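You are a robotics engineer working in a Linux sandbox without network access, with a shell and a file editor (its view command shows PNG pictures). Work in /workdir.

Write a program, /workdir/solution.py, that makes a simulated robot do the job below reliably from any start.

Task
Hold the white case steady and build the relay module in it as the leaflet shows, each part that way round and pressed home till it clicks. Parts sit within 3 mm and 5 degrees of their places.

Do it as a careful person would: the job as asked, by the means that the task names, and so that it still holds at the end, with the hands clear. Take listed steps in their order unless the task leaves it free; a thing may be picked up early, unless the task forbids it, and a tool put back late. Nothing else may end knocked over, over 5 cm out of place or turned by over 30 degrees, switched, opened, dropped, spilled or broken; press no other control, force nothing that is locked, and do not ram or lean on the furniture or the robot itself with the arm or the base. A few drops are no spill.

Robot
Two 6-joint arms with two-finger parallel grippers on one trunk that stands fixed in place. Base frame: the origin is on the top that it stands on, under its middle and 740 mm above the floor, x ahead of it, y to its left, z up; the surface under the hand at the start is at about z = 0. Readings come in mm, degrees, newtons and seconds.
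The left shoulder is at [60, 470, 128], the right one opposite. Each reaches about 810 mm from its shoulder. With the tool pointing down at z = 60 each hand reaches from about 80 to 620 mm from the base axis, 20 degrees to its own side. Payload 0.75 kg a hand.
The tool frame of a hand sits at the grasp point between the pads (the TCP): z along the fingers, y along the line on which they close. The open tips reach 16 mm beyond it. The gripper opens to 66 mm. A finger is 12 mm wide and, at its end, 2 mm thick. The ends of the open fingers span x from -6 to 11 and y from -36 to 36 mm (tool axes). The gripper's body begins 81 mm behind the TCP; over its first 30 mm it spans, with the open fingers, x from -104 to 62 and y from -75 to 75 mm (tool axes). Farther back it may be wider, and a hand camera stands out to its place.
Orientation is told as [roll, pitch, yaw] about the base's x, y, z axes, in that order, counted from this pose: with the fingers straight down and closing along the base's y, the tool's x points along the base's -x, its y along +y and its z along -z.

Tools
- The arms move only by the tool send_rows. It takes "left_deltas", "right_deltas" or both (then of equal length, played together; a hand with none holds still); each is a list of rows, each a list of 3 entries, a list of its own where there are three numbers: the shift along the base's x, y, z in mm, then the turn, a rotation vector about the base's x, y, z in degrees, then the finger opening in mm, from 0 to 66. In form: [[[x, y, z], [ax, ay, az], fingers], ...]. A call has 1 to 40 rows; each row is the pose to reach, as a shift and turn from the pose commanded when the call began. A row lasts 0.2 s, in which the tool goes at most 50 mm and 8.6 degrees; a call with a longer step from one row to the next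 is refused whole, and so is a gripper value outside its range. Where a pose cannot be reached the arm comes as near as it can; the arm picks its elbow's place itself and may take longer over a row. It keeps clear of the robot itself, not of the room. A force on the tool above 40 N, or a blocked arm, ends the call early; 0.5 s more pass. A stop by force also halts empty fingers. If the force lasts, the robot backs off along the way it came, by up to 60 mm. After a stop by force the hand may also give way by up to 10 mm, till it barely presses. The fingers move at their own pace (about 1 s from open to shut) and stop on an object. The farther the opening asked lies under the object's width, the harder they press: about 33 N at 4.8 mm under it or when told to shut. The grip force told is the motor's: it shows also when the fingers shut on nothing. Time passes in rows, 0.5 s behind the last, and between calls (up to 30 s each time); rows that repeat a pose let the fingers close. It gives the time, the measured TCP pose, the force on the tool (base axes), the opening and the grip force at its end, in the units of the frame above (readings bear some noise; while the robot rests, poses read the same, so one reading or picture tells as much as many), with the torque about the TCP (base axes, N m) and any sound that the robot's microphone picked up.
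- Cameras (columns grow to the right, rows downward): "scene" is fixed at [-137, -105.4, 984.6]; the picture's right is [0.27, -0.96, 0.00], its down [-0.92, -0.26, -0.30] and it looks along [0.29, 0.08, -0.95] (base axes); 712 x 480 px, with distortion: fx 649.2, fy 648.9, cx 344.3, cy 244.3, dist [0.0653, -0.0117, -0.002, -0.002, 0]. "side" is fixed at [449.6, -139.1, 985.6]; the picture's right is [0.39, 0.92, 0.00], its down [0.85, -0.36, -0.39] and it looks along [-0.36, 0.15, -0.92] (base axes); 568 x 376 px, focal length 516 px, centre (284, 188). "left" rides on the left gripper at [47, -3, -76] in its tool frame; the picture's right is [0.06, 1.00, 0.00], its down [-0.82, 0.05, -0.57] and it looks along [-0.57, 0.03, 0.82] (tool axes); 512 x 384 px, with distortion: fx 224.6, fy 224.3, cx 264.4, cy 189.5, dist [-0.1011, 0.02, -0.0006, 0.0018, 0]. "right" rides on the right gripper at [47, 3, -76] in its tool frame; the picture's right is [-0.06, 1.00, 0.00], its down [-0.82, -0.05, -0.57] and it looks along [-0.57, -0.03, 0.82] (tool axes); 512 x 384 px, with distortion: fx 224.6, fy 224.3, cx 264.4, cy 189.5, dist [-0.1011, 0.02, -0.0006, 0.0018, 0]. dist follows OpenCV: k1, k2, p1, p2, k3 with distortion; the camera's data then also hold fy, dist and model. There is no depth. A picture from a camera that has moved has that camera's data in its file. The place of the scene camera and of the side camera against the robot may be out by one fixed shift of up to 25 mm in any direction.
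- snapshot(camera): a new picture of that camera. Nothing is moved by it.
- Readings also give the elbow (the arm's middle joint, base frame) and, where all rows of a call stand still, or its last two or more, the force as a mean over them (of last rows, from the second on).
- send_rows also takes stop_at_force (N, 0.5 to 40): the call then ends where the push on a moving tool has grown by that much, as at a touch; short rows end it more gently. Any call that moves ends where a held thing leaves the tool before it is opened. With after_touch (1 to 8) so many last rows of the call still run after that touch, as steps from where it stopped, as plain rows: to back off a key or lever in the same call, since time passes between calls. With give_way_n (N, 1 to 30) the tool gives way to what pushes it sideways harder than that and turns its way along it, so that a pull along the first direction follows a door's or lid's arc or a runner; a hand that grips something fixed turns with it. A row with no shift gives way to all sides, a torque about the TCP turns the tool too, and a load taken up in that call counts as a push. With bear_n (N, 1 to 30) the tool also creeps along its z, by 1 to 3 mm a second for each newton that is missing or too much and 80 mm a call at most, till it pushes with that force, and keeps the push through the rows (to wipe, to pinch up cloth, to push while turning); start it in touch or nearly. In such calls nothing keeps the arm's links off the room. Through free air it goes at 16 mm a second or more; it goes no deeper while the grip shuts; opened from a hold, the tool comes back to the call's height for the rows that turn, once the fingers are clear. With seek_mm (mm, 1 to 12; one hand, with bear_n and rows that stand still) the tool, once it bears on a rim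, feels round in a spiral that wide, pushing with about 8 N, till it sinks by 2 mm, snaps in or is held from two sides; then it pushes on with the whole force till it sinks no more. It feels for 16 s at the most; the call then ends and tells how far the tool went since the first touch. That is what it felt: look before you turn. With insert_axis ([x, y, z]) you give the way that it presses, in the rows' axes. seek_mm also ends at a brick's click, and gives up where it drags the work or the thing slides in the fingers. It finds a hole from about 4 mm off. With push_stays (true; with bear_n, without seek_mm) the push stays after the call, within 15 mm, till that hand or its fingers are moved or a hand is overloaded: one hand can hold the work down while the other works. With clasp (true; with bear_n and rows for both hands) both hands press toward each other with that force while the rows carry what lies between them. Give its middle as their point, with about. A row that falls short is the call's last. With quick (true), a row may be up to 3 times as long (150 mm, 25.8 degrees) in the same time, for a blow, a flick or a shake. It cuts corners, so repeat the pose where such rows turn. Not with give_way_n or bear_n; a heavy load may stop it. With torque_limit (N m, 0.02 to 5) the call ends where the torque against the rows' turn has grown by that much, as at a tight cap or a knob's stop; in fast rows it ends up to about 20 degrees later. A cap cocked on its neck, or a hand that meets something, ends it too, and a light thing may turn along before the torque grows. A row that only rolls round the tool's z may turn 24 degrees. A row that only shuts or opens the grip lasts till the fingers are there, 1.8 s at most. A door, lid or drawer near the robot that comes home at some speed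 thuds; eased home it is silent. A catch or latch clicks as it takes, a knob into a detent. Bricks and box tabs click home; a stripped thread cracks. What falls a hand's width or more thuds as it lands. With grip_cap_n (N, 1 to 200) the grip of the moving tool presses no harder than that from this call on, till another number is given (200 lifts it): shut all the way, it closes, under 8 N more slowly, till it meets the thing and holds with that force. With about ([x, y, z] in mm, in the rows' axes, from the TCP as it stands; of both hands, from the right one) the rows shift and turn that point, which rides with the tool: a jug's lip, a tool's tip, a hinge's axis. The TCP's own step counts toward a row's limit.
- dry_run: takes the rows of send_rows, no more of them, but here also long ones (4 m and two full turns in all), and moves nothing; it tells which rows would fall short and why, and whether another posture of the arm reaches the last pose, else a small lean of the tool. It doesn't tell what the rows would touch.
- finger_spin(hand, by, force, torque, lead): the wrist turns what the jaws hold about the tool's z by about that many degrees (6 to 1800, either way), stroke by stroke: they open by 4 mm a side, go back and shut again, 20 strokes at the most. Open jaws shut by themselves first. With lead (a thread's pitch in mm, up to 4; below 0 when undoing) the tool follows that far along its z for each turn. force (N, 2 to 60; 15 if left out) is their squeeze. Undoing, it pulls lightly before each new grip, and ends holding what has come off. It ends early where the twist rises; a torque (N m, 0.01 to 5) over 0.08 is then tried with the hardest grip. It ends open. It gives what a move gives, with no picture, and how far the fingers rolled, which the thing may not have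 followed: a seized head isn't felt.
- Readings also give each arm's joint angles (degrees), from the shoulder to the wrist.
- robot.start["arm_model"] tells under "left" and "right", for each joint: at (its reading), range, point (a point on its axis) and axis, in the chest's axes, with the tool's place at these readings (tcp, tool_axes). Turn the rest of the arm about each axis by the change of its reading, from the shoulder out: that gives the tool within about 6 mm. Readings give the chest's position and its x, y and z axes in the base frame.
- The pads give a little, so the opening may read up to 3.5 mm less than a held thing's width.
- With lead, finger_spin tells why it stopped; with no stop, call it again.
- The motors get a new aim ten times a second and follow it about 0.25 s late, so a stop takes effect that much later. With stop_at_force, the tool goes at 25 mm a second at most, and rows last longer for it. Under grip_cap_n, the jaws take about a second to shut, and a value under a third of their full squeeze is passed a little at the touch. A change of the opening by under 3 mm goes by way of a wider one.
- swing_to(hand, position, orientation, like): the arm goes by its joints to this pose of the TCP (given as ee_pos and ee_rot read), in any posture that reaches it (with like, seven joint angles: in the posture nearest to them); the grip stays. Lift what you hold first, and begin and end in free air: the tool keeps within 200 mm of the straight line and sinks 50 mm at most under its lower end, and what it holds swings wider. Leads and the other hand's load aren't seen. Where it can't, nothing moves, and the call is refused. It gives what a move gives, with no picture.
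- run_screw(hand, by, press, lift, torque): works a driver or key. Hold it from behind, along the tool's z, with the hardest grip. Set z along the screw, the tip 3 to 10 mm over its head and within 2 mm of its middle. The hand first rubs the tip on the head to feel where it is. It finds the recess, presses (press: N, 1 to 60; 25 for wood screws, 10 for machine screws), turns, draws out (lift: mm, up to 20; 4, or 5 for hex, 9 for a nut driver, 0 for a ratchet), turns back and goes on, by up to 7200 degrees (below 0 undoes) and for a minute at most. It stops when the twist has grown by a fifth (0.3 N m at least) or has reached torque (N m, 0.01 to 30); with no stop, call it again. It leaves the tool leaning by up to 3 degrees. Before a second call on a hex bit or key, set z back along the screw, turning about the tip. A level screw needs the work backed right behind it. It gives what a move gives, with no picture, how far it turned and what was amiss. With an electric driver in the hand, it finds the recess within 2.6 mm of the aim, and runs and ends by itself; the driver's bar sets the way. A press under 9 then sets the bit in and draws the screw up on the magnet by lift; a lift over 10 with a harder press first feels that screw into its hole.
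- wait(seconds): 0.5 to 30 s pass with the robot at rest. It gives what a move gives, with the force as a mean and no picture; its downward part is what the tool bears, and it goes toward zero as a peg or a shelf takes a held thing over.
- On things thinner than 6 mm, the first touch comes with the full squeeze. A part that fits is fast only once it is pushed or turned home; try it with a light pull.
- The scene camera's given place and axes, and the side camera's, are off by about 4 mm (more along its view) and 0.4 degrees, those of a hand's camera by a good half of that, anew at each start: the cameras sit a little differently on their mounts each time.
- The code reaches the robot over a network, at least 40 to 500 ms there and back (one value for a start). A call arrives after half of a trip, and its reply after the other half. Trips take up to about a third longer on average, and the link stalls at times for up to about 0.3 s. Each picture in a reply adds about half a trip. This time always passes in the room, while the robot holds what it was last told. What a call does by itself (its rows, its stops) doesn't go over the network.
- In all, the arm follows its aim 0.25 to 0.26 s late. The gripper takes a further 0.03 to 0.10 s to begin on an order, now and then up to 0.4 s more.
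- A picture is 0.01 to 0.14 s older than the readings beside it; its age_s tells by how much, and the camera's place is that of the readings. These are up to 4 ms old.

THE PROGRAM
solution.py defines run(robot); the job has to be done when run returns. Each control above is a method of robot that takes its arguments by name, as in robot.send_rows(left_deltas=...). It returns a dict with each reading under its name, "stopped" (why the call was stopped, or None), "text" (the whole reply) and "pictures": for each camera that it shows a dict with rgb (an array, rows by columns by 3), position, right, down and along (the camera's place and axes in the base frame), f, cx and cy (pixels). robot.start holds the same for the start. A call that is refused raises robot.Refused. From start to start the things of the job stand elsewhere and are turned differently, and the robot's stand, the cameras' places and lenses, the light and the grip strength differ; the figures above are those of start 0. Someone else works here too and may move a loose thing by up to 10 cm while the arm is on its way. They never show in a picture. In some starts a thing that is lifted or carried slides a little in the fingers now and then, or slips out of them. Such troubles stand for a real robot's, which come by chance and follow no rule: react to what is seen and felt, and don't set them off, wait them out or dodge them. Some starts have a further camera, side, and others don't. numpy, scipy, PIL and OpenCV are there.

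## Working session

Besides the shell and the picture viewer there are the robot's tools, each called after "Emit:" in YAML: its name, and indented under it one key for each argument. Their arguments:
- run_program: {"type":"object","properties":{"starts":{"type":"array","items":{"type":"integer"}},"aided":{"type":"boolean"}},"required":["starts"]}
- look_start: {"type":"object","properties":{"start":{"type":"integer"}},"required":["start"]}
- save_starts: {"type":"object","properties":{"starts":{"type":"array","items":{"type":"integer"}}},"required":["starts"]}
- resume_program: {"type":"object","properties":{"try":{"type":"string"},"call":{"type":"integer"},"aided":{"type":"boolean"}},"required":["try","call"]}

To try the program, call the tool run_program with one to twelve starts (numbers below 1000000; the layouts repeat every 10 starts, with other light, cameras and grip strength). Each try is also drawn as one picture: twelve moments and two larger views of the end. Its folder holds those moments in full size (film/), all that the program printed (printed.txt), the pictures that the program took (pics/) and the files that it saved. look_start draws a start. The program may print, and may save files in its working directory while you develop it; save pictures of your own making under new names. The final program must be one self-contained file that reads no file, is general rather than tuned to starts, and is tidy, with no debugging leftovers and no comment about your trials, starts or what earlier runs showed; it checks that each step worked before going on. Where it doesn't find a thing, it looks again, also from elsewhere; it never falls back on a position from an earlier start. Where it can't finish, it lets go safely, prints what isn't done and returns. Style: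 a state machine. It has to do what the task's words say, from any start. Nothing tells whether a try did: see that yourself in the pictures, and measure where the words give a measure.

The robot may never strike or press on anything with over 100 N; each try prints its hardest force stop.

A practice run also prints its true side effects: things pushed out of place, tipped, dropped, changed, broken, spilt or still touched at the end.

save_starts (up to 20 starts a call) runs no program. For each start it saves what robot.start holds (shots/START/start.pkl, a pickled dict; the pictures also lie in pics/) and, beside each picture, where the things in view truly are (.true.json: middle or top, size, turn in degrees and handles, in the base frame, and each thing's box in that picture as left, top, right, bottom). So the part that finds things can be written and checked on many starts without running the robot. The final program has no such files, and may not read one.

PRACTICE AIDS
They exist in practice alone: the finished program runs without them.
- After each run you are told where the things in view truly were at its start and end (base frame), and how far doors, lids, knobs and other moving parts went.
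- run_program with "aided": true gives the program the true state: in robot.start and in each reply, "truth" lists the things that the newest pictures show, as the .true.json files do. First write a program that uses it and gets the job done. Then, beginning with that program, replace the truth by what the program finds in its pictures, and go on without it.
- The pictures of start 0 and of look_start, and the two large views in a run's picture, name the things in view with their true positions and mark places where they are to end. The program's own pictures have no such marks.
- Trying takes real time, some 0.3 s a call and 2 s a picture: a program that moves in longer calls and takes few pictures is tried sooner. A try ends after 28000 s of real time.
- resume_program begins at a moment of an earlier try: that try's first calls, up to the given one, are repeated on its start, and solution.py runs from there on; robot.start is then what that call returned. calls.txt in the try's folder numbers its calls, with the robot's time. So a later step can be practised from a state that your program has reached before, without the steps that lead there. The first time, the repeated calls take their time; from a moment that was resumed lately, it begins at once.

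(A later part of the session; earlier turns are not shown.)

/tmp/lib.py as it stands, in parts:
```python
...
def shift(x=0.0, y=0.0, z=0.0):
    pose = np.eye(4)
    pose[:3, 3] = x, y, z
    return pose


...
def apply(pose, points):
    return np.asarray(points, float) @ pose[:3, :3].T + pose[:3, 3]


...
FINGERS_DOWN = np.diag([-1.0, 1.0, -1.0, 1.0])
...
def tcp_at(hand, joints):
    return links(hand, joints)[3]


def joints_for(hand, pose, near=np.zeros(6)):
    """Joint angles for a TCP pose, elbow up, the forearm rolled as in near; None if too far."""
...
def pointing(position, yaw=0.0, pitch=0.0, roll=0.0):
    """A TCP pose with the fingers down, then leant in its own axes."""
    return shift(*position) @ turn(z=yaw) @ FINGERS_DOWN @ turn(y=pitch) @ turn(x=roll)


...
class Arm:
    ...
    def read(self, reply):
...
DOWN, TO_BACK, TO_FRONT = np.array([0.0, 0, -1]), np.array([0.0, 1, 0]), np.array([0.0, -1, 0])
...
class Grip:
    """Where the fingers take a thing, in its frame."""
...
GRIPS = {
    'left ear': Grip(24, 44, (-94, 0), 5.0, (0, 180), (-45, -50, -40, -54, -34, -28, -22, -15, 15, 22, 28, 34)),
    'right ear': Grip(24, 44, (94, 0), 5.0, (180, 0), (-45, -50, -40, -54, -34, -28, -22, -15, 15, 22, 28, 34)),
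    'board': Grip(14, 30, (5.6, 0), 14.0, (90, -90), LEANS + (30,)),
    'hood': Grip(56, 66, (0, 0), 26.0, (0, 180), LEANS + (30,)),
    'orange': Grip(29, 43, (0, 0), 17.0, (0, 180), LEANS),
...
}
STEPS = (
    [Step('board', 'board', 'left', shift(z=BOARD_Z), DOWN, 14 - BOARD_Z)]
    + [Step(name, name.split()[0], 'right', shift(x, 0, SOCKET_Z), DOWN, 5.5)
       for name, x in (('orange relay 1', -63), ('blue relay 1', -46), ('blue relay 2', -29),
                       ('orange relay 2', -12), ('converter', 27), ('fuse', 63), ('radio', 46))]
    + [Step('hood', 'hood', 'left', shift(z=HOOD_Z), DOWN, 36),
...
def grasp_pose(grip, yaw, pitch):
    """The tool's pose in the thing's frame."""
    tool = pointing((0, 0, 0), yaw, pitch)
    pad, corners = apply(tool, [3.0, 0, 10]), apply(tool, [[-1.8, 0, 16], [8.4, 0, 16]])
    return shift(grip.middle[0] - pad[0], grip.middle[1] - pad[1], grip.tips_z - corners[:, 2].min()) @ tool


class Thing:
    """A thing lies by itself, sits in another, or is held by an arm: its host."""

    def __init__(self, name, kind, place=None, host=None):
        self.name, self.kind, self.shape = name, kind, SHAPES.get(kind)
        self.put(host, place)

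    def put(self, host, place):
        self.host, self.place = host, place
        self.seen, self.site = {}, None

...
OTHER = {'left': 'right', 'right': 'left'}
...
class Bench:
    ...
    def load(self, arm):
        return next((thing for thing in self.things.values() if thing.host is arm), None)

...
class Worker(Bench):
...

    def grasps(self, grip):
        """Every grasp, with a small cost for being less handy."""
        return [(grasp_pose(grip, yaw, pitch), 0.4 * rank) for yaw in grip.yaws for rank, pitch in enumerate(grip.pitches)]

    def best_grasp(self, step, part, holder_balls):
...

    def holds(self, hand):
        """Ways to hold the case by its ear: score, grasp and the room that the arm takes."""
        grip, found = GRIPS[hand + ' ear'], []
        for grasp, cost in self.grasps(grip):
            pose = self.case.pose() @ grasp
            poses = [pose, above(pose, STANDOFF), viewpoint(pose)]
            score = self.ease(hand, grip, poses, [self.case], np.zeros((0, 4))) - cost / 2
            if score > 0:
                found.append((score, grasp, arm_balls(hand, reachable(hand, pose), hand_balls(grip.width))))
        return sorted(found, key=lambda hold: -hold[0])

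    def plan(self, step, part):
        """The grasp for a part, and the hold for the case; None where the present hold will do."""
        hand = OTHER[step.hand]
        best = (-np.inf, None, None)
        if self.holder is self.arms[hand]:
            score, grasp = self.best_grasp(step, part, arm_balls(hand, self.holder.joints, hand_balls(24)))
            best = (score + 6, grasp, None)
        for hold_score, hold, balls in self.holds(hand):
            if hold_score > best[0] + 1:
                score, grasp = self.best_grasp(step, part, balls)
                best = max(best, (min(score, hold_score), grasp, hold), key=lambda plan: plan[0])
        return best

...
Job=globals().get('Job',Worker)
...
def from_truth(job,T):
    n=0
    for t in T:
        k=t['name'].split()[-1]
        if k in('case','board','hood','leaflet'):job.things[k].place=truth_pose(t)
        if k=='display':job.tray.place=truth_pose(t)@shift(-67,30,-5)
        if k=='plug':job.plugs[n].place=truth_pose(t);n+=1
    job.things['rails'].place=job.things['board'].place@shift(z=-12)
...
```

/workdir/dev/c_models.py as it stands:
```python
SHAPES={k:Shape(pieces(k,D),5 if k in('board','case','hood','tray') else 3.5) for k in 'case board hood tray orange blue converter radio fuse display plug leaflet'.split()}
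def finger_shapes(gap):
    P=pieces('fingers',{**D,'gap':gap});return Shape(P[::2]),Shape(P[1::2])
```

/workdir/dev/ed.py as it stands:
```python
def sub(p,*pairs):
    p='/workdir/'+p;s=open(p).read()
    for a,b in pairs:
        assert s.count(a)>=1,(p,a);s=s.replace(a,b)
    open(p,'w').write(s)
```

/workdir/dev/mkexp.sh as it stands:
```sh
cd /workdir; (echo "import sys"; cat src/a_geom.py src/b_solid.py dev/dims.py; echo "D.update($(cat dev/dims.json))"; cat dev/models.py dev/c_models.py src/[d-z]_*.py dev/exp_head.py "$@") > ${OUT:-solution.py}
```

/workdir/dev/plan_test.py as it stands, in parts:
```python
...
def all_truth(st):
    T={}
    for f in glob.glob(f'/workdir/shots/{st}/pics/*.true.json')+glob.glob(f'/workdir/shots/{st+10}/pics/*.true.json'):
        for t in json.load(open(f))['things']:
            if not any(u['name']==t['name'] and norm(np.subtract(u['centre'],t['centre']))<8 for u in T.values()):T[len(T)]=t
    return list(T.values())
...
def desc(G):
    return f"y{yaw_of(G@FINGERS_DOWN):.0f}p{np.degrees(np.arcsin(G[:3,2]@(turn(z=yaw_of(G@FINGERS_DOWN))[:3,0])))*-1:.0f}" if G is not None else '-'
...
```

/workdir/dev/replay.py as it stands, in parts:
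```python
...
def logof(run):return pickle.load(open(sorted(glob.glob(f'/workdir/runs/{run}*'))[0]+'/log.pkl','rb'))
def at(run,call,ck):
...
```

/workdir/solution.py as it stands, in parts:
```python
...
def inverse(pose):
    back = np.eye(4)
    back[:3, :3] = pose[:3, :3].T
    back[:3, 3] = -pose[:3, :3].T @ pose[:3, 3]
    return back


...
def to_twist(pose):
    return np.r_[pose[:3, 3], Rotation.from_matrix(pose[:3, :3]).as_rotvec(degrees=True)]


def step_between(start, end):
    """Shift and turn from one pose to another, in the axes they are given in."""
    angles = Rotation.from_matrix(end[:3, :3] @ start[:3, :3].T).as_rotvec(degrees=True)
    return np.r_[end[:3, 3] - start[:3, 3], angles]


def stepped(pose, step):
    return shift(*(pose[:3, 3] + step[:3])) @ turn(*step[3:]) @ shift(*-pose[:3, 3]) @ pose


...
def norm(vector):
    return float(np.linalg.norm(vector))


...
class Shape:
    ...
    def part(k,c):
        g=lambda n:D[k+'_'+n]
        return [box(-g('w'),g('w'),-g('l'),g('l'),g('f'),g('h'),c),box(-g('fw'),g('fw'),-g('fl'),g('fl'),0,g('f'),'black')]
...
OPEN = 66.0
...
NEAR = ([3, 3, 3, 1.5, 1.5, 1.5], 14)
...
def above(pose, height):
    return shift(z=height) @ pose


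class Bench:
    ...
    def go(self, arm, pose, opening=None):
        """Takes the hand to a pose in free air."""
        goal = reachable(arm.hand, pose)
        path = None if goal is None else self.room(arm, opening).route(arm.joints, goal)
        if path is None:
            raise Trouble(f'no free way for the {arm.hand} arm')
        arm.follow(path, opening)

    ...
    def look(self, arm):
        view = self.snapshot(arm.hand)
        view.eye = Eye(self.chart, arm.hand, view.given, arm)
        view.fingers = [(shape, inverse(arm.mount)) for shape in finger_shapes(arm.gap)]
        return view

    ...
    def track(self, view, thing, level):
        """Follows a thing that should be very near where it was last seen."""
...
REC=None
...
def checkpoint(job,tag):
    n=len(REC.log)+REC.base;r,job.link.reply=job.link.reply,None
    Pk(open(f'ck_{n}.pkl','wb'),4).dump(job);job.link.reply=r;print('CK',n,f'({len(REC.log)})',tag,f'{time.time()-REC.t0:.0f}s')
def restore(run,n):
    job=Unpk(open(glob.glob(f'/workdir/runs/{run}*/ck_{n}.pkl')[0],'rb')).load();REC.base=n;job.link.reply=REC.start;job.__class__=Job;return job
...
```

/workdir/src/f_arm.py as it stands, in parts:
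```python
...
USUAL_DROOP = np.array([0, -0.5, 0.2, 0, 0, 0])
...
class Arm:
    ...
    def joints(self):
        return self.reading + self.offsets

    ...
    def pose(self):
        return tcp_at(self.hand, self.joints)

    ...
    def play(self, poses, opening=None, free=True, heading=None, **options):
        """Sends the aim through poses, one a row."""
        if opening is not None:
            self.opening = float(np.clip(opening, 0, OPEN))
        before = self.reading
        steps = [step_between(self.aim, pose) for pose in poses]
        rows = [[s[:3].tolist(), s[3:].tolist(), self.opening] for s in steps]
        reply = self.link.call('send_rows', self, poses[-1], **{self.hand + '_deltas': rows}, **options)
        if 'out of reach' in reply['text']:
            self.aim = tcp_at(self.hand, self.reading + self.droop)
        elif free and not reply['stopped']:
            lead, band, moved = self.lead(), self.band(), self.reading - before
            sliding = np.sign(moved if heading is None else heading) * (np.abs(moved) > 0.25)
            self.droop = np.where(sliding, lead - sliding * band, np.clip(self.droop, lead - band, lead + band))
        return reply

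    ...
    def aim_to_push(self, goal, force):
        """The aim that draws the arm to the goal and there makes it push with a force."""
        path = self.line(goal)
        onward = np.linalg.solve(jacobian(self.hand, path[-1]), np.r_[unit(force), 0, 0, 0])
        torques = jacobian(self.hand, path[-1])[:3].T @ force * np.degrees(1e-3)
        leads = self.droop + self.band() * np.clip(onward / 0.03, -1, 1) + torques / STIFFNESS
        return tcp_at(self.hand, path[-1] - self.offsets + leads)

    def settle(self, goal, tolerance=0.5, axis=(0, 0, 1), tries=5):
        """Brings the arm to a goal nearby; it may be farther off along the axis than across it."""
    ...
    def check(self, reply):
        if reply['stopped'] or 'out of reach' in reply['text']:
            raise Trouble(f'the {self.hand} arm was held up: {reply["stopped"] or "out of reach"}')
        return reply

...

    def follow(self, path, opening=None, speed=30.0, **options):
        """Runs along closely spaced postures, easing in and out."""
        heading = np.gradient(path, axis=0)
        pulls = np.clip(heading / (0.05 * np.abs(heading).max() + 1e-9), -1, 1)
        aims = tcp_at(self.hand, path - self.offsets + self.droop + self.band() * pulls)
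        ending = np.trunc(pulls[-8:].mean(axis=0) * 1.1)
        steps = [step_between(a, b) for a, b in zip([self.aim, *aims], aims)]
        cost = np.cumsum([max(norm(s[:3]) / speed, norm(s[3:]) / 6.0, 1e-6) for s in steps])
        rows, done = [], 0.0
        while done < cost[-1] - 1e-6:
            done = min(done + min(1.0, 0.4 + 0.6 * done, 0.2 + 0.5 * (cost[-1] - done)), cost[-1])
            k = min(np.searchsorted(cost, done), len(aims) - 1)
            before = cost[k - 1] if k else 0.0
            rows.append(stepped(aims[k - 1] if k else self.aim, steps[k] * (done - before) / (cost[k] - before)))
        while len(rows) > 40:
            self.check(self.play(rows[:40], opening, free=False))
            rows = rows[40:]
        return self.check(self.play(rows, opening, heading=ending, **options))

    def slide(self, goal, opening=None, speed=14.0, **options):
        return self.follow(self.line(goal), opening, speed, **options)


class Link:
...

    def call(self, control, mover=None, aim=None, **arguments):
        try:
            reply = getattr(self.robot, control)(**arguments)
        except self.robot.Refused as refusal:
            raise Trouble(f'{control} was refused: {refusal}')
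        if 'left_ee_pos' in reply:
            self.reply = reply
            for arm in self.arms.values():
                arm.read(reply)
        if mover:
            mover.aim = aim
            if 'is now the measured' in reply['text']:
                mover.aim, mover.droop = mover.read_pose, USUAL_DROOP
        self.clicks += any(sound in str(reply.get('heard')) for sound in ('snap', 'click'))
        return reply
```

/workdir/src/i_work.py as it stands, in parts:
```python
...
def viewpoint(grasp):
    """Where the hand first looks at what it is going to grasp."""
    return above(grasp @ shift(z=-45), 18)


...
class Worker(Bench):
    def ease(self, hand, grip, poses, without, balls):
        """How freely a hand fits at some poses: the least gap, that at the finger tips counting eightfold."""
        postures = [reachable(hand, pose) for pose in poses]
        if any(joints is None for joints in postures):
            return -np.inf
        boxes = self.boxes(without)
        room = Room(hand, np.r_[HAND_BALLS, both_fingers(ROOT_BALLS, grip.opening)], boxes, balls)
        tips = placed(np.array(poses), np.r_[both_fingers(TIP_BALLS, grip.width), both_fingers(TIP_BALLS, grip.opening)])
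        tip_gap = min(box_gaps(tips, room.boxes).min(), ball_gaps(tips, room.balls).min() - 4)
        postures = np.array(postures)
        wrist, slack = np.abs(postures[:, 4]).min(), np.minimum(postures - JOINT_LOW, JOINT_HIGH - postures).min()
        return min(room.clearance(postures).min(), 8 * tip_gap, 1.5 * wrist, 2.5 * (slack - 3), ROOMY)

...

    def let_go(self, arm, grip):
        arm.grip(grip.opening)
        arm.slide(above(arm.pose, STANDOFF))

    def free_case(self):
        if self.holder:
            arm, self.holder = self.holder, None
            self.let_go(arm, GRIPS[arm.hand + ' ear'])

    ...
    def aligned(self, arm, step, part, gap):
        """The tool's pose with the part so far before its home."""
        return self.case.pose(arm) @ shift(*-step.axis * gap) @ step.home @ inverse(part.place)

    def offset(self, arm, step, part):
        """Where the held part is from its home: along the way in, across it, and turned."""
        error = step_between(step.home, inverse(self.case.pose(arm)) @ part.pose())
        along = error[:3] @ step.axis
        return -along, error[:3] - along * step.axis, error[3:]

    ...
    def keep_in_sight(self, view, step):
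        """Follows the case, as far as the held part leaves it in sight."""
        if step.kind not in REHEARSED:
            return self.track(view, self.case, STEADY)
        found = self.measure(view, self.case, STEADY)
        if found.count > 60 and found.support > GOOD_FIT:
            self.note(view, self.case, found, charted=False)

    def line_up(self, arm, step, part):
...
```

View /workdir/runs/023_start16/film.png

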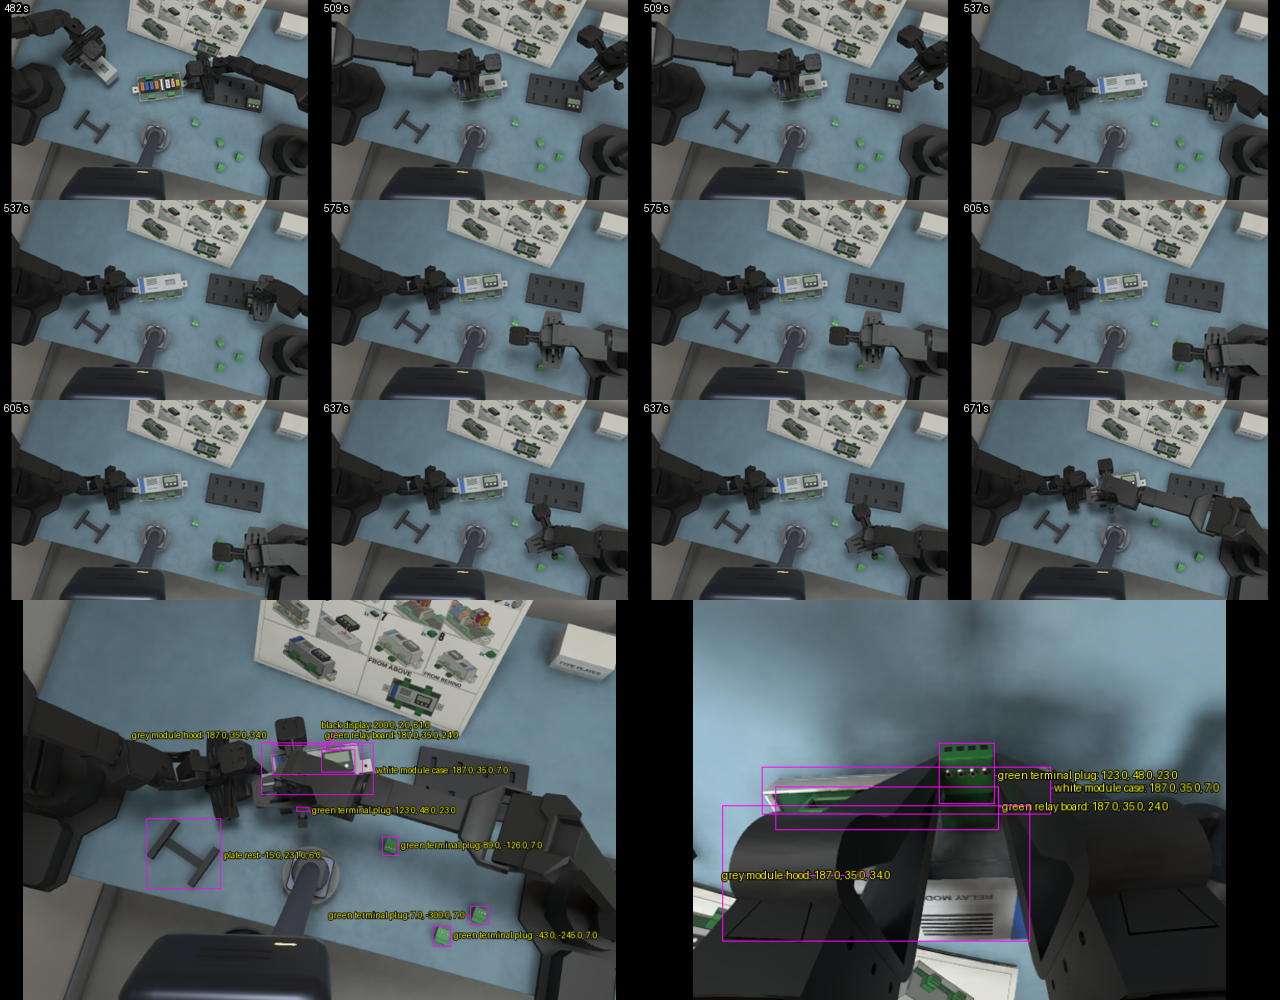

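```bash
cd /workdir/dev; cat plan_test.py; cat ed.py; python - <<'E'
import pickle,json,glob
for n in range(10):
    T=json.load(open(glob.glob(f'/workdir/shots/{n}/pics/*scene.true.json')[0]))['things']
    print(n,[(t['name'].split()[-1],*map(int,t['centre'][:2]),int(t['yaw'])) for t in T if t['name'].split()[-1] in('case','plug','leaflet','display','board','hood')], [ (t['name'],t['centre'],t['size']) for t in T if t['name'].split()[-1] not in('case','plug','leaflet','display','board','hood','relay','module','fuse')])
E
```

```text
import pickle,glob,json,time,sys
exec(open('/tmp/lib.py').read())
def all_truth(st):
    T={}
    for f in glob.glob(f'/workdir/shots/{st}/pics/*.true.json')+glob.glob(f'/workdir/shots/{st+10}/pics/*.true.json'):
        for t in json.load(open(f))['things']:
            if not any(u['name']==t['name'] and norm(np.subtract(u['centre'],t['centre']))<8 for u in T.values()):T[len(T)]=t
    return list(T.values())
class R:pass
def desc(G):
    return f"y{yaw_of(G@FINGERS_DOWN):.0f}p{np.degrees(np.arcsin(G[:3,2]@(turn(z=yaw_of(G@FINGERS_DOWN))[:3,0])))*-1:.0f}" if G is not None else '-'
for st in range(10):
    r=R();r.start=pickle.load(open(f'/workdir/shots/{st}/start.pkl','rb'));job=Job(r);from_truth(job,all_truth(st));out=[];t0=time.time()
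    for step in STEPS[:int(sys.argv[1])]:
        parts=[job.things[step.name]] if step.name in job.things else [t for t in job.things.values() if t.kind=='plug' and t.host is None]
        (sc,g,h),part=max(((job.plan(step,p),p) for p in parts),key=lambda x:x[0][0])
        out.append(f"{step.name[:3]} {sc:.0f} {desc(g)}"+(f" H{desc(h)}" if h is not None else ''))
        if h is not None:job.holder=a=job.arms[OTHER[step.hand]];a.joints=reachable(a.hand,job.case.pose()@h)
        part.put(job.case,step.home)
    print(st,' | '.join(out),f'{time.time()-t0:.0f}s')
def sub(p,*pairs):
    p='/workdir/'+p;s=open(p).read()
    for a,b in pairs:
        assert s.count(a)>=1,(p,a);s=s.replace(a,b)
    open(p,'w').write(s)
0 [('case', 167, 38, -64), ('board', 55, 281, -89), ('hood', 224, 262, -103), ('display', 178, -303, -76), ('plug', -67, -113, -80), ('plug', 64, -202, -64), ('plug', -2, -259, 53), ('plug', -30, -343, 121), ('leaflet', 384, 120, -90)] []
1 [('case', 111, 19, -93), ('board', 9, 252, -63), ('hood', 244, 174, -58), ('display', 158, -268, -114), ('plug', 90, -140, -64), ('plug', 62, -232, -96), ('plug', -9, -142, 118), ('plug', 65, -286, 66), ('leaflet', 455, -50, -87)] []
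2 [('case', 181, 22, -56), ('board', 48, 278, -118), ('hood', 224, 274, -69), ('display', 187, -323, -125), ('plug', 102, -156, -121), ('plug', 33, -155, -121), ('plug', 66, -216, 101), ('plug', 56, -278, 55), ('leaflet', 465, 107, -106)] []
3 [('case', 194, 22, -101), ('board', 45, 249, -95), ('hood', 197, 290, -122), ('display', 242, -299, -68), ('plug', 96, -48, -71), ('plug', 64, -191, -108), ('plug', 26, -252, 74), ('plug', 122, -367, 80), ('leaflet', 491, 94, -93)] []
4 [('case', 156, 26, -56), ('board', -6, 260, -69), ('hood', 216, 321, -109), ('display', 177, -326, -79), ('plug', -14, -90, -114), ('plug', 20, -154, -116), ('plug', -40, -235, 71), ('plug', 8, -229, 117), ('leaflet', 420, 60, -97)] []
5 [('case', 142, 18, -109), ('board', 17, 268, -78), ('hood', 150, 275, -103), ('display', 129, -300, -99), ('plug', -26, -162, -80), ('plug', 17, -161, -89), ('plug', -23, -214, 75), ('plug', 25, -211, 109), ('leaflet', 388, 60, -82)] []
6 [('case', 187, 30, -67), ('board', -15, 231, -110), ('hood', 196, 259, -121), ('display', 210, -303, -88), ('plug', 89, -126, -95), ('plug', 42, -226, -57), ('plug', 7, -300, 81), ('plug', -43, -245, 82), ('leaflet', 445, -12, -97)] []
7 [('case', 186, 52, -104), ('board', 55, 269, -105), ('hood', 215, 304, -112), ('display', 161, -293, -93), ('plug', 73, -49, -82), ('plug', 55, -133, -63), ('plug', 72, -283, 78), ('plug', 69, -201, 122), ('leaflet', 431, 11, -105)] []
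8 [('case', 174, -5, -90), ('board', 61, 297, -71), ('hood', 193, 270, -103), ('display', 210, -318, -87), ('plug', -9, -127, -65), ('plug', 79, -178, -126), ('plug', 18, -224, 79), ('plug', 4, -292, 78), ('leaflet', 486, 7, -79)] []
9 [('case', 162, 31, -122), ('board', 50, 249, -98), ('hood', 276, 300, -79), ('display', 185, -334, -99), ('plug', 93, -120, -98), ('plug', 153, -136, -73), ('plug', 123, -206, 103), ('plug', 90, -254, 70), ('leaflet', 511, 85, -87)] []
```

```bash
cd /workdir/dev; cat > /tmp/p1.py <<'E'
from ed import sub
sub('src/g_things.py',("""class Thing:
""",'''def brace_pose(step, yaw, pitch):
    """The tool's pose in the case's frame, with the edges of both fingers against the wall that faces a push."""
    tool = pointing((0, 0, 0), yaw, pitch)
    edges = apply(tool, np.r_[np.linspace([8.4, 0, 16], [21, 0, -52], 70), np.linspace([-1.8, 0, 16], [-25.4, 0, -52], 70)])
    height = BRACE.tips_z - edges[:, 2].min()
    inmost = (edges[edges[:, 2] + height < 14] @ step.axis).min()
    return shift(*step.axis * (46 - inmost)) @ shift(step.home[0, 3], 0, height) @ tool


class Thing:
'''),("STEPS = (\n","BRACE = Grip(40, 40, (0, 0), 4.0, (90, -90), (-20, -28, -12, -36, -44, -52, 20, 28, 12, 36, 6, -6))\nSTEPS = (\n"))
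sub('src/i_work.py',('''    def holds(self, hand):
        """Ways to hold the case by its ear: score, grasp and the room that the arm takes."""
        grip, found = GRIPS[hand + ' ear'], []
        for grasp, cost in self.grasps(grip):
''','''    def holds(self, step):
        """Ways to hold the case for a step: score, grasp and the room that the arm takes."""
        hand, found = OTHER[step.hand], []
        grip = BRACE if step.kind == 'plug' else GRIPS[hand + ' ear']
        for grasp, cost in self.grasps(grip, step if grip is BRACE else None):
'''),('''    def grasps(self, grip):
        """Every grasp, with a small cost for being less handy."""
        return [(grasp_pose(grip, yaw, pitch), 0.4 * rank) for yaw in grip.yaws for rank, pitch in enumerate(grip.pitches)]
''','''    def grasps(self, grip, braced=None):
        """Every grasp, with a small cost for being less handy."""
        return [(brace_pose(braced, yaw, pitch) if braced else grasp_pose(grip, yaw, pitch), 0.4 * rank)
                for yaw in grip.yaws for rank, pitch in enumerate(grip.pitches)]
'''),("if self.holder is self.arms[hand]:","if self.holder is self.arms[hand] and step.kind != 'plug':"),("self.holds(hand)","self.holds(step)"))
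sub('dev/plan_test.py',("a.joints=reachable","a.reading=reachable"),("job=Job(r);from_truth(job,all_truth(st));","job=Job(r);from_truth(job,all_truth(st));job.case.place=shift(max(0,min(40,float(sys.argv[2])-job.case.place[0,3])))@job.case.place;"),
("    for step in STEPS[:int(sys.argv[1])]:\n","    for k,step in enumerate(STEPS):\n        if k<int(sys.argv[1]):job.things[step.name].put(job.case,step.home);continue\n"))
E
python /tmp/p1.py; OUT=/tmp/lib.py sh mkexp.sh; python plan_test.py 10 0
```

```text
Traceback (most recent call last):
  File "/tmp/p1.py", line 1, in <module>
    from ed import sub
ModuleNotFoundError: No module named 'ed'
Traceback (most recent call last):
  File "/workdir/dev/plan_test.py", line 18, in <module>
    if h is not None:job.holder=a=job.arms[OTHER[step.hand]];a.joints=reachable(a.hand,job.case.pose()@h)
                                                             ^^^^^^^^
AttributeError: property 'joints' of 'Arm' object has no setter
```

```bash
cd /workdir/dev; python - < /tmp/p1.py; OUT=/tmp/lib.py sh mkexp.sh; python plan_test.py 10 0
```

```text
0 fro 1 y-90p-12 Hy-90p-28 | fro 13 y-90p16 Hy-90p-20 | bac -17 y-90p-6 Hy-90p-6 | bac 15 y90p-12 Hy-90p20 4s
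1 fro -25 y-90p-36 Hy-90p-44 | fro -184 y-90p-24 Hy-90p-28 | bac -inf - | bac -inf - 10s
2 fro 11 y90p-6 Hy90p20 | fro 18 y90p-24 Hy-90p-36 | bac -8 y-90p-6 Hy90p-20 | bac 15 y90p-12 Hy-90p20 7s
3 fro 18 y90p-24 Hy-90p-36 | fro 11 y90p-6 Hy90p20 | bac 10 y90p-18 Hy-90p20 | bac -18 y90p-18 Hy90p-6 7s
4 fro 1 y90p-0 Hy90p20 | fro 15 y90p-12 Hy-90p-44 | bac -inf - | bac 14 y90p-12 Hy-90p12 9s
5 fro 11 y90p-12 Hy90p12 | fro -35 y-90p-18 Hy-90p-20 | bac 9 y90p-18 Hy-90p6 | bac -inf - 6s
6 fro 10 y90p-6 Hy90p20 | fro 18 y90p-24 Hy-90p-36 | bac -8 y-90p-6 Hy90p-20 | bac 16 y90p-18 Hy-90p20 7s
7 fro 14 y90p-12 Hy90p12 | fro 13 y-90p8 Hy-90p-28 | bac 15 y90p-12 Hy90p-44 | bac -9 y-90p-0 Hy-90p-6 6s
8 fro 10 y90p-6 Hy90p20 | fro 11 y90p-6 Hy90p20 | bac 10 y90p-36 Hy90p-12 | bac 10 y90p-36 Hy90p-12 7s
9 fro 11 y90p-6 Hy90p20 | fro 1 y-90p-6 Hy90p20 | bac 18 y90p-24 Hy90p-36 | bac 4 y90p-36 Hy90p-6 5s
```

```bash
cd /workdir/dev; cat > /tmp/p1.py <<'E'
from ed import sub
import re
s=open('/workdir/src/g_things.py').read()
a=s.index('def brace_pose');b=s.index('class Thing:')
s=s[:a]+'''def brace_pose(step, aside, yaw, pitch):
    """The tool's pose in the case's frame, with the shut fingers against the wall that faces a push."""
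    tool = pointing((0, 0, 0), yaw, pitch)
    skin = apply(tool, SHUT_FINGERS) - apply(tool, [3, 0, 14])
    skin[:, 2] += BRACE.tips_z - skin[:, 2].min()
    low = skin[skin[:, 2] < 14]
    touch = low[(low @ step.axis).argmin()]
    spot = shift(*step.axis * 46) @ shift(step.home[0, 3] + aside, 0, touch[2])
    return spot @ shift(*apply(tool, SHUT_FINGERS[0]) * -1 + skin[0] - touch) @ tool


'''+s[b:]
s=re.sub(r'BRACE = .*\n','''BRACE = Grip(0, 0, (0, 0), 4.0, tuple(range(-180, 180, 20)), (-44, -34, -24, 24, 34, -14, 14))
SHUT_FINGERS = np.concatenate([np.linspace([x0, side, 16], [x1, 31 * side, -52], 70)
                               for x0, x1 in ((8.4, 21), (-1.8, -15)) for side in (-1, 1)])
''',s)
open('/workdir/src/g_things.py','w').write(s)
sub('src/i_work.py',('''        for grasp, cost in self.grasps(grip, step if grip is BRACE else None):
''','''        for grasp, cost in self.braces(step) if grip is BRACE else self.grasps(grip):
'''),('''    def grasps(self, grip, braced=None):
        """Every grasp, with a small cost for being less handy."""
        return [(brace_pose(braced, yaw, pitch) if braced else grasp_pose(grip, yaw, pitch), 0.4 * rank)
                for yaw in grip.yaws for rank, pitch in enumerate(grip.pitches)]
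''','''    def grasps(self, grip):
        """Every grasp, with a small cost for being less handy."""
        return [(grasp_pose(grip, yaw, pitch), 0.4 * rank) for yaw in grip.yaws for rank, pitch in enumerate(grip.pitches)]

    def braces(self, step):
        """Every way to brace the case: in line with a front plug, or beside the one that faces a back plug."""
        return [(brace_pose(step, aside, yaw, pitch), 0.4 * rank + 0.4 * abs(aside))
                for aside in ((0,) if step.axis is TO_BACK else (-17, -21, -25, 17, 21, 25))
                for yaw in BRACE.yaws for rank, pitch in enumerate(BRACE.pitches)]
'''))
sub('dev/plan_test.py',('''(f" H{desc(h)}" if''','''(f" H{desc(h)}@{h[0,3]-step.home[0,3]:.0f}" if'''))
E
python - < /tmp/p1.py; OUT=/tmp/lib.py sh mkexp.sh; python plan_test.py 10 0;python plan_test.py 10 180
```

```text
0 fro 7 y90p-0 Hy120p34@-7 | fro 13 y-90p16 Hy-80p-24@-0 | bac 5 y-90p-6 Hy20p-44@-34 | bac 8 y90p-12 Hy-80p24@26 32s
1 fro -25 y-90p-36 Hy-100p-44@1 | fro -184 y-90p-24 Hy-80p-44@-1 | bac 15 y90p-18 Hy40p-44@-34 | bac -inf - 71s
2 fro 11 y90p-6 Hy80p24@1 | fro 19 y90p-18 Hy-80p-44@-1 | bac 4 y90p-0 Hy-40p24@24 | bac 9 y-90p8 Hy60p-24@-22 29s
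3 fro 19 y90p-18 Hy-80p-44@-1 | fro 11 y90p-6 Hy100p24@-1 | bac 10 y90p-18 Hy40p-44@-34 | bac -6 y-90p-0 Hy40p-34@-26 41s
4 fro 1 y90p-0 Hy80p24@1 | fro 15 y90p-12 Hy100p24@-1 | bac 0 y-90p-0 Hy-40p24@32 | bac -6 y-90p-12 Hy-80p14@23 52s
5 fro 11 y90p-6 Hy60p24@3 | fro -35 y-90p-18 Hy-60p-44@-5 | bac 15 y90p-18 Hy40p-44@-34 | bac -inf - 31s
6 fro 10 y90p-6 Hy80p24@1 | fro 19 y90p-18 Hy-80p-44@-1 | bac 5 y-90p-6 Hy20p-44@-34 | bac 9 y-90p8 Hy100p-24@25 29s
7 fro 13 y-90p8 Hy-60p-44@-5 | fro 13 y-90p8 Hy-80p-34@-1 | bac 15 y90p-12 Hy60p-44@-30 | bac 2 y-90p-6 Hy60p-44@-22 34s
8 fro 10 y90p-6 Hy80p24@1 | fro 11 y90p-6 Hy100p24@-1 | bac 15 y90p-18 Hy40p-44@-34 | bac 7 y90p-36 Hy100p-24@25 36s
9 fro 11 y90p-6 Hy80p24@1 | fro 1 y-90p-6 Hy-60p-34@-4 | bac 15 y90p-18 Hy60p-44@-30 | bac 9 y90p-36 Hy60p-24@-22 34s
Still running in the background as job /tmp/bash_jobs.1000/60f015a37d59 (pid 4477).
```

```bash
tail -10 /tmp/bash_jobs.1000/60f015a37d59/stdout
```

```text
0 fro 7 y90p-0 Hy140p34@-9 | fro 7 y-90p16 Hy-40p-24@-3 | bac 5 y-90p-6 Hy20p-44@-34 | bac 8 y90p-6 Hy-80p24@26 21s
1 fro 10 y-90p-0 Hy-100p-44@1 | fro -3 y-90p-18 Hy-80p-44@-1 | bac 15 y90p-18 Hy40p-44@-34 | bac -inf - 50s
2 fro 11 y90p-6 Hy80p24@1 | fro 19 y90p-18 Hy-80p-44@-1 | bac 4 y90p-0 Hy-40p24@24 | bac 9 y-90p8 Hy60p-24@-22 31s
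3 fro 19 y90p-18 Hy-80p-44@-1 | fro 11 y90p-6 Hy100p24@-1 | bac 10 y90p-18 Hy40p-44@-34 | bac -6 y-90p-0 Hy40p-34@-26 41s
4 fro 11 y90p-6 Hy80p24@1 | fro 19 y90p-18 Hy120p34@-7 | bac 1 y-90p-6 Hy-60p14@27 | bac -5 y-90p-12 Hy40p-24@-20 42s
5 fro 10 y-90p16 Hy-100p-24@0 | fro 9 y90p-6 Hy80p14@-2 | bac 12 y90p-12 Hy60p-44@-30 | bac 5 y90p-18 Hy-100p14@-23 11s
6 fro 10 y90p-6 Hy80p24@1 | fro 19 y90p-18 Hy-80p-44@-1 | bac 5 y-90p-6 Hy20p-44@-34 | bac 9 y-90p8 Hy100p-24@25 17s
7 fro 13 y-90p8 Hy-60p-44@-5 | fro 13 y-90p8 Hy-80p-34@-1 | bac 15 y90p-12 Hy60p-44@-30 | bac 2 y-90p-6 Hy60p-44@-22 23s
8 fro 11 y90p-6 Hy80p24@1 | fro 11 y90p-6 Hy100p24@-1 | bac 15 y90p-18 Hy40p-44@-34 | bac 9 y90p-36 Hy120p-24@22 19s
9 fro 11 y90p-6 Hy100p24@-1 | fro 10 y90p-6 Hy120p34@-7 | bac 15 y90p-18 Hy60p-44@-26 | bac 9 y90p-36 Hy60p-24@-22 14s
```

```bash
cd /workdir/dev; cat > /tmp/p1.py <<'E'
from ed import sub
sub('src/f_arm.py',('''        before = self.reading
        steps = [step_between(self.aim, pose) for pose in poses]
        rows = [[s[:3].tolist(), s[3:].tolist(), self.opening] for s in steps]
        reply = self.link.call('send_rows', self, poses[-1], **{self.hand + '_deltas': rows}, **options)
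''','''        before = self.reading
        reply = self.link.send({self: poses}, **options)
'''),('''    def call(self, control, mover=None, aim=None, **arguments):''','''    def send(self, aims, **options):
        """Sends the aims of one arm or both through poses, one a row."""
        for arm, poses in aims.items():
            steps = [step_between(arm.aim, pose) for pose in poses]
            options[arm.hand + '_deltas'] = [[s[:3].tolist(), s[3:].tolist(), arm.opening] for s in steps]
        reply = self.call('send_rows', **options)
        for arm, poses in aims.items():
            arm.aim = poses[-1]
            if 'is now the measured' in reply['text']:
                arm.aim, arm.droop = arm.read_pose, USUAL_DROOP
        return reply

    def ramp(self, aims, speed=5.0, rest=1):
        """Takes the aims of both arms to poses nearby, in step."""
        steps = {arm: step_between(arm.aim, aim) for arm, aim in aims.items()}
        count = int(np.clip(max(max(norm(s[:3]) / speed, norm(s[3:]) / 3) for s in steps.values()) + 1, 1, 36))
        shares = np.minimum(np.arange(1, count + rest + 1) / count, 1)
        return self.send({arm: [stepped(arm.aim, step * share) for share in shares] for arm, step in steps.items()})

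    def call(self, control, **arguments):'''),('''        if mover:
            mover.aim = aim
            if 'is now the measured' in reply['text']:
                mover.aim, mover.droop = mover.read_pose, USUAL_DROOP
''',''))
sub('src/i_work.py',('''    def let_go(self, arm, grip):''','''    def brace_case(self, arm, step, brace):
        """Sets the shut fingers against the wall of the case."""
        beside = shift(*step.axis * 5) @ brace
        self.go(arm, viewpoint(self.case.pose() @ beside), OPEN)
        self.spot(self.look(arm), self.case)
        arm.slide(above(self.case.pose(arm) @ beside, 14))
        self.track(self.look(arm), self.case, NEAR)
        arm.grip(0)
        arm.slide(self.case.pose(arm) @ beside, speed=6)
        arm.settle(self.case.pose(arm) @ beside, 1.0, tries=2)
        arm.slide(self.case.pose(arm) @ brace, speed=3, free=False)
        self.holder = arm

    def let_go(self, arm, grip):'''))
E
python - < /tmp/p1.py
cat > e4.py <<'E'
def tr(tag):
    T=REC.log[-1][2].get('truth') or []
    T=T['things'] if isinstance(T,dict) else T
    print('   truth',tag,[(t['name'].split()[-1],*t['centre'],t['yaw'],t['tilt']) for t in T if t['name'].split()[-1] in('case','plug','hood')])
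def main(r):
    job=restore('022',431);step=STEPS[10];arm=job.arms['right'];part=job.load(arm);h=job.holder
    job.free_case();grasp=inverse(part.place);best=(-99,None)
    before=job.case.pose()@shift(*-step.axis*(step.depth+14))@step.home
    for sc,b,balls in job.holds(step):
        if sc>best[0]:best=max(best,(min(sc,job.ease('right',GRIPS['plug'],[job.case.pose()@step.home@grasp,before@grasp,above(before@grasp,40)],[part],balls)),b),key=lambda x:x[0])
    print(best[0],desc(best[1]));job.brace_case(h,step,best[1]);checkpoint(job,'braced')
    job.line_up(arm,step,part);checkpoint(job,'lined');tr('lined')
    C0=job.case.pose(arm);p0=h.pose
    axis=C0[:3,:3]@step.axis;c=job.link.clicks;goal=job.aligned(arm,step,part,3)
    arm.slide(goal,speed=3,free=False);print(*job.offset(arm,step,part))
    for f in (1,2,3,4,5,6,8,10,12,14,16,18):
        job.link.ramp({arm:arm.aim_to_push(goal,f*axis),h:h.aim_to_push(p0,-f*axis)},rest=2)
        job.keep_in_sight(job.look(arm),step);tr(f)
        print('push',f,*job.offset(arm,step,part),'case',to_twist(inverse(C0)@job.case.pose(arm)),'holder',step_between(p0,h.pose),arm.force,h.force)
        if job.link.clicks>c or norm(step_between(goal,arm.pose)[:3])>10:break
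    job.look(h)
E
sh mkexp.sh dev/e3.py dev/e4.py; python -c "import ast;ast.parse(open('/workdir/solution.py').read())"
```

```text
(no output)
```

Emit:
resume_program:
  try: "022_start16"
  call: 431
  aided: true

```text
start 16: the program ran to its end; ended at 650 s after 3 calls; force stops 0; side effects: rm plug1 is still touched; picture: runs/024_start16/film.png
truly, at the start (base frame, mm): white module case middle [187.0, 30.0, 7.0], turned -67.0 degrees; green relay board middle [-15.0, 231.0, 28.0], turned -110.0 degrees; orange relay middle [266.0, -163.0, 21.0], turned -88.0 degrees; blue relay middle [269.0, -259.0, 21.0], turned -88.0 degrees; blue relay middle [267.0, -211.0, 21.0], turned -88.0 degrees; orange relay middle [270.0, -307.0, 21.0], turned -88.0 degrees; silver converter module middle [207.0, -205.0, 20.0], turned -88.0 degrees; red radio module middle [206.0, -161.0, 22.0], turned -88.0 degrees; yellow fuse middle [208.0, -243.0, 19.0], turned -88.0 degrees; grey module hood middle [196.0, 259.0, 24.0], turned -121.0 degrees; black display middle [210.0, -303.0, 15.0], turned -88.0 degrees; green terminal plug middle [89.0, -126.0, 7.0], turned -95.0 degrees; green terminal plug middle [42.0, -226.0, 7.0], turned -57.0 degrees; green terminal plug middle [7.0, -300.0, 7.0], turned 81.0 degrees; green terminal plug middle [-43.0, -245.0, 7.0], turned 82.0 degrees; leaflet middle [445.0, -12.0, 133.0], turned -97.0 degrees
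truly, at the end (base frame, mm): white module case middle [186.0, 29.0, 7.0], turned -68.0 degrees; green relay board middle [186.0, 29.0, 24.0], turned -68.0 degrees; orange relay middle [163.0, 88.0, 28.0], turned -68.0 degrees; blue relay middle [176.0, 56.0, 28.0], turned -68.0 degrees; blue relay middle [169.0, 72.0, 29.0], turned -68.0 degrees; orange relay middle [182.0, 40.0, 28.0], turned -68.0 degrees; silver converter module middle [196.0, 4.0, 27.0], turned -68.0 degrees; red radio module middle [204.0, -14.0, 29.0], turned -68.0 degrees; yellow fuse middle [209.0, -30.0, 26.0], turned -68.0 degrees; grey module hood middle [186.0, 29.0, 34.0], turned -68.0 degrees; black display middle [200.0, -5.0, 61.0], turned -68.0 degrees; green terminal plug middle [89.0, -126.0, 7.0], turned -95.0 degrees; green terminal plug middle [42.0, -223.0, 57.0], turned -57.0 degrees; green terminal plug middle [7.0, -300.0, 7.0], turned 81.0 degrees; green terminal plug middle [-43.0, -245.0, 7.0], turned 82.0 degrees; parts holder middle [234.0, -243.0, 6.0], turned -87.0 degrees
7.709775478866661 y100p34
  ! 3 ["left hand out of reach, approached as far as the arm can: row 7 (row 7: the arm can't take that pose from this posture; short by 5.0 mm and 3.0 degrees)"]
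Traceback (most recent call last):
  File "solution.py", line 1594, in brace_case
    self.go(arm, viewpoint(self.case.pose() @ beside), OPEN)
    ~~~~~~~^^^^^^^^^^^^^^^^^^^^^^^^^^^^^^^^^^^^^^^^^^^^^^^^^
  File "solution.py", line 1313, in go
    arm.follow(path, opening)
    ~~~~~~~~~~^^^^^^^^^^^^^^^
  File "solution.py", line 945, in follow
    return self.check(self.play(rows, opening, heading=ending, **options))
           ~~~~~~~~~~^^^^^^^^^^^^^^^^^^^^^^^^^^^^^^^^^^^^^^^^^^^^^^^^^^^^^
  File "solution.py", line 914, in check
    raise Trouble(f'the {self.hand} arm was held up: {reply["stopped"] or "out of reach"}')
<run_path>.Trouble: the left arm was held up: out of reach
```

```bash
cd /workdir/dev; OUT=/tmp/lib.py sh mkexp.sh; cat > /tmp/t.py <<'E'
exec(open('replay.py').read())
s,l=logof('024');job,_=at('024',0,('022',431));arm=job.arms['left'];aim=arm.aim;q=arm.reading
for n,k,r in l:
    for x in k['left_deltas']:
        p=stepped(aim,np.r_[x[0],x[1]]);q=joints_for('left',p,q);print(q,p[:3,3])
    aim=p;print('->',r['left_joint angles'],r['left_ee_pos'])
E
python /tmp/t.py
```

```text
Traceback (most recent call last):
  File "/tmp/t.py", line 1, in <module>
    exec(open('replay.py').read())
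    ~~~~^^^^^^^^^^^^^^^^^^^^^^^^^^
  File "<string>", line 4, in <module>
ModuleNotFoundError: No module named 'mont'
```

```bash
cd /workdir/dev; python - < /tmp/t.py
```

```text
[ 84.2   7.6 150.5  26.8 -34.2 -10.1] [147.1 111.7  23.1]
-> [84.5, 4.9, 0.0, 151.5, 27.0, -32.6, -10.8] [143.0, 116.0, 31.3]
[ 84.4   6.5 150.5  28.1 -33.8 -10.8] [147.6 111.4  28.7]
[ 84.4   4.2 150.2  30.3 -31.7 -13.2] [148.1 111.1  37.6]
[ 84.4   0.8 149.7  34.5 -28.3 -17.9] [148.9 111.1  51.6]
[ 84.4  -2.7 149.1  40.4 -25.  -24.3] [149.8 111.9  65.5]
[ 84.4  -5.1 148.5  45.8 -22.9 -30. ] [150.7 112.8  75.2]
[ 84.4  -6.  148.3  48.5 -22.  -32.9] [151.  113.2  79.3]
-> [84.4, -7.1, 0.0, 149.4, 48.0, -20.6, -33.3] [147.4, 120.0, 76.4]
[ 84.3  -8.2 147.2  59.6 -20.8 -44.4] [156.7 115.5  89.1]
[ 84.3 -12.3 145.1  81.5 -18.4 -67. ] [157.7 118.5 107.8]
[ 83.2 -12.2 142.9  89.6 -14.9 -72.9] [154.4 110.  112.2]
[ 81.7 -10.9 140.9  87.2 -11.1 -66.4] [153.   96.4 116.8]
[ 80.2  -9.6 138.7  84.8  -7.1 -59.9] [151.9  83.6 121.1]
[ 78.6  -8.3 136.6  82.6  -3.1 -53.5] [151.1  71.7 125.2]
[ 77.   -7.  134.4  78.2   1.  -44.8] [150.9  60.8 128.8]
[ 75.4  -5.6 132.2  76.8   5.1 -38.9] [151.2  51.1 132. ]
[ 73.8  -4.2 129.9  74.3   9.3 -32. ] [152.1  42.7 134.6]
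[ 72.1  -2.8 127.6  71.7  13.6 -24.9] [153.6  35.7 136.6]
[ 70.4  -1.4 125.3  69.   17.8 -17.8] [155.8  30.1 137.9]
[ 68.8  -0.1 123.1  66.4  22.  -10.7] [158.8  25.9 138.6]
[ 67.1   1.3 120.8  63.8  26.3  -3.6] [162.4  23.2 138.7]
[ 65.5   2.7 118.6  61.1  30.4   3.4] [166.8  22.  138.2]
[ 63.9   4.  116.4  58.6  34.5  10.3] [171.9  22.2 137.2]
[ 62.3   5.3 114.2  56.1  38.5  17. ] [177.6  23.6 135.7]
[ 60.8   6.6 112.1  53.6  42.5  23.7] [183.8  26.3 134. ]
[ 59.3   7.9 110.   51.2  46.3  30.1] [190.5  30.1 132. ]
[ 57.8   9.1 108.   48.8  50.1  36.4] [197.7  34.9 129.8]
[ 56.4  10.3 106.   46.5  53.8  42.6] [205.2  40.7 127.6]
[ 55.   11.5 104.1  44.3  57.3  48.6] [213.   47.2 125.4]
[ 53.6  12.7 102.2  42.1  60.8  54.5] [221.   54.5 123.2]
[ 52.3  13.8 100.4  40.   64.2  60.2] [229.2  62.5 121.2]
[51.  14.9 98.6 37.9 67.6 65.8] [237.5  71.  119.3]
[49.7 15.9 96.9 35.9 70.8 71.3] [245.8  80.1 117.6]
[48.8 17.9 98.  35.8 69.8 71.1] [250.4  85.7  97.7]
[48.2 20.2 99.5 36.3 67.  68.3] [255.2  88.3  73.1]
[ 47.9  21.4 100.3  36.6  65.5  66.8] [257.3  90.1  60.8]
[ 47.9  21.4 100.3  36.6  65.5  66.8] [257.4  90.2  60.2]
-> [78.3, -9.6, 0.0, 136.5, 102.0, -1.3, -71.2] [146.7, 71.4, 133.0]
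```

```bash
cd /workdir/dev; cat > /tmp/p1.py <<'E'
from ed import sub
sub('src/f_arm.py',('''    def follow(self, path, opening=None, speed=30.0, **options):
        """Runs along closely spaced postures, easing in and out."""
''','''    def swing(self, joints):
        """Goes to a posture nearby by the joints."""
        aimed = joints - self.offsets + self.droop
        pose = tcp_at(self.hand, aimed)
        angles = Rotation.from_matrix((pose @ FINGERS_DOWN)[:3, :3]).as_euler('xyz', degrees=True)
        reply = self.link.call('swing_to', hand=self.hand, position=pose[:3, 3].tolist(), orientation=angles.tolist(),
                               like=np.insert(aimed, 2, 0).tolist())
        self.aim = self.read_pose if 'is now the measured' in reply['text'] else pose
        self.check(reply)

    def travel(self, path, opening=None):
        """Runs along a path; where the wrist lies straight, poses do not tell its posture, so there it swings."""
        straight = np.abs(path[:, 4]) < 10
        while straight.any() and not straight[straight.argmax():].all():
            first = straight.argmax()
            last = first + straight[first:].argmin()
            if first > 1:
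                self.follow(path[:first], opening)
            self.swing(path[last])
            path, straight = np.r_[[self.joints], path[last:]], np.r_[False, straight[last:]]
        self.follow(path, opening)

    def follow(self, path, opening=None, speed=30.0, **options):
        """Runs along closely spaced postures, easing in and out."""
'''))
sub('src/h_job.py',("arm.follow(path, opening)","arm.travel(path, opening)"))
sub('src/i_work.py',("1.5 * wrist","2.5 * (wrist - 8)"))
E
python - < /tmp/p1.py;sh mkexp.sh dev/e3.py dev/e4.py
```

```text
(no output)
```

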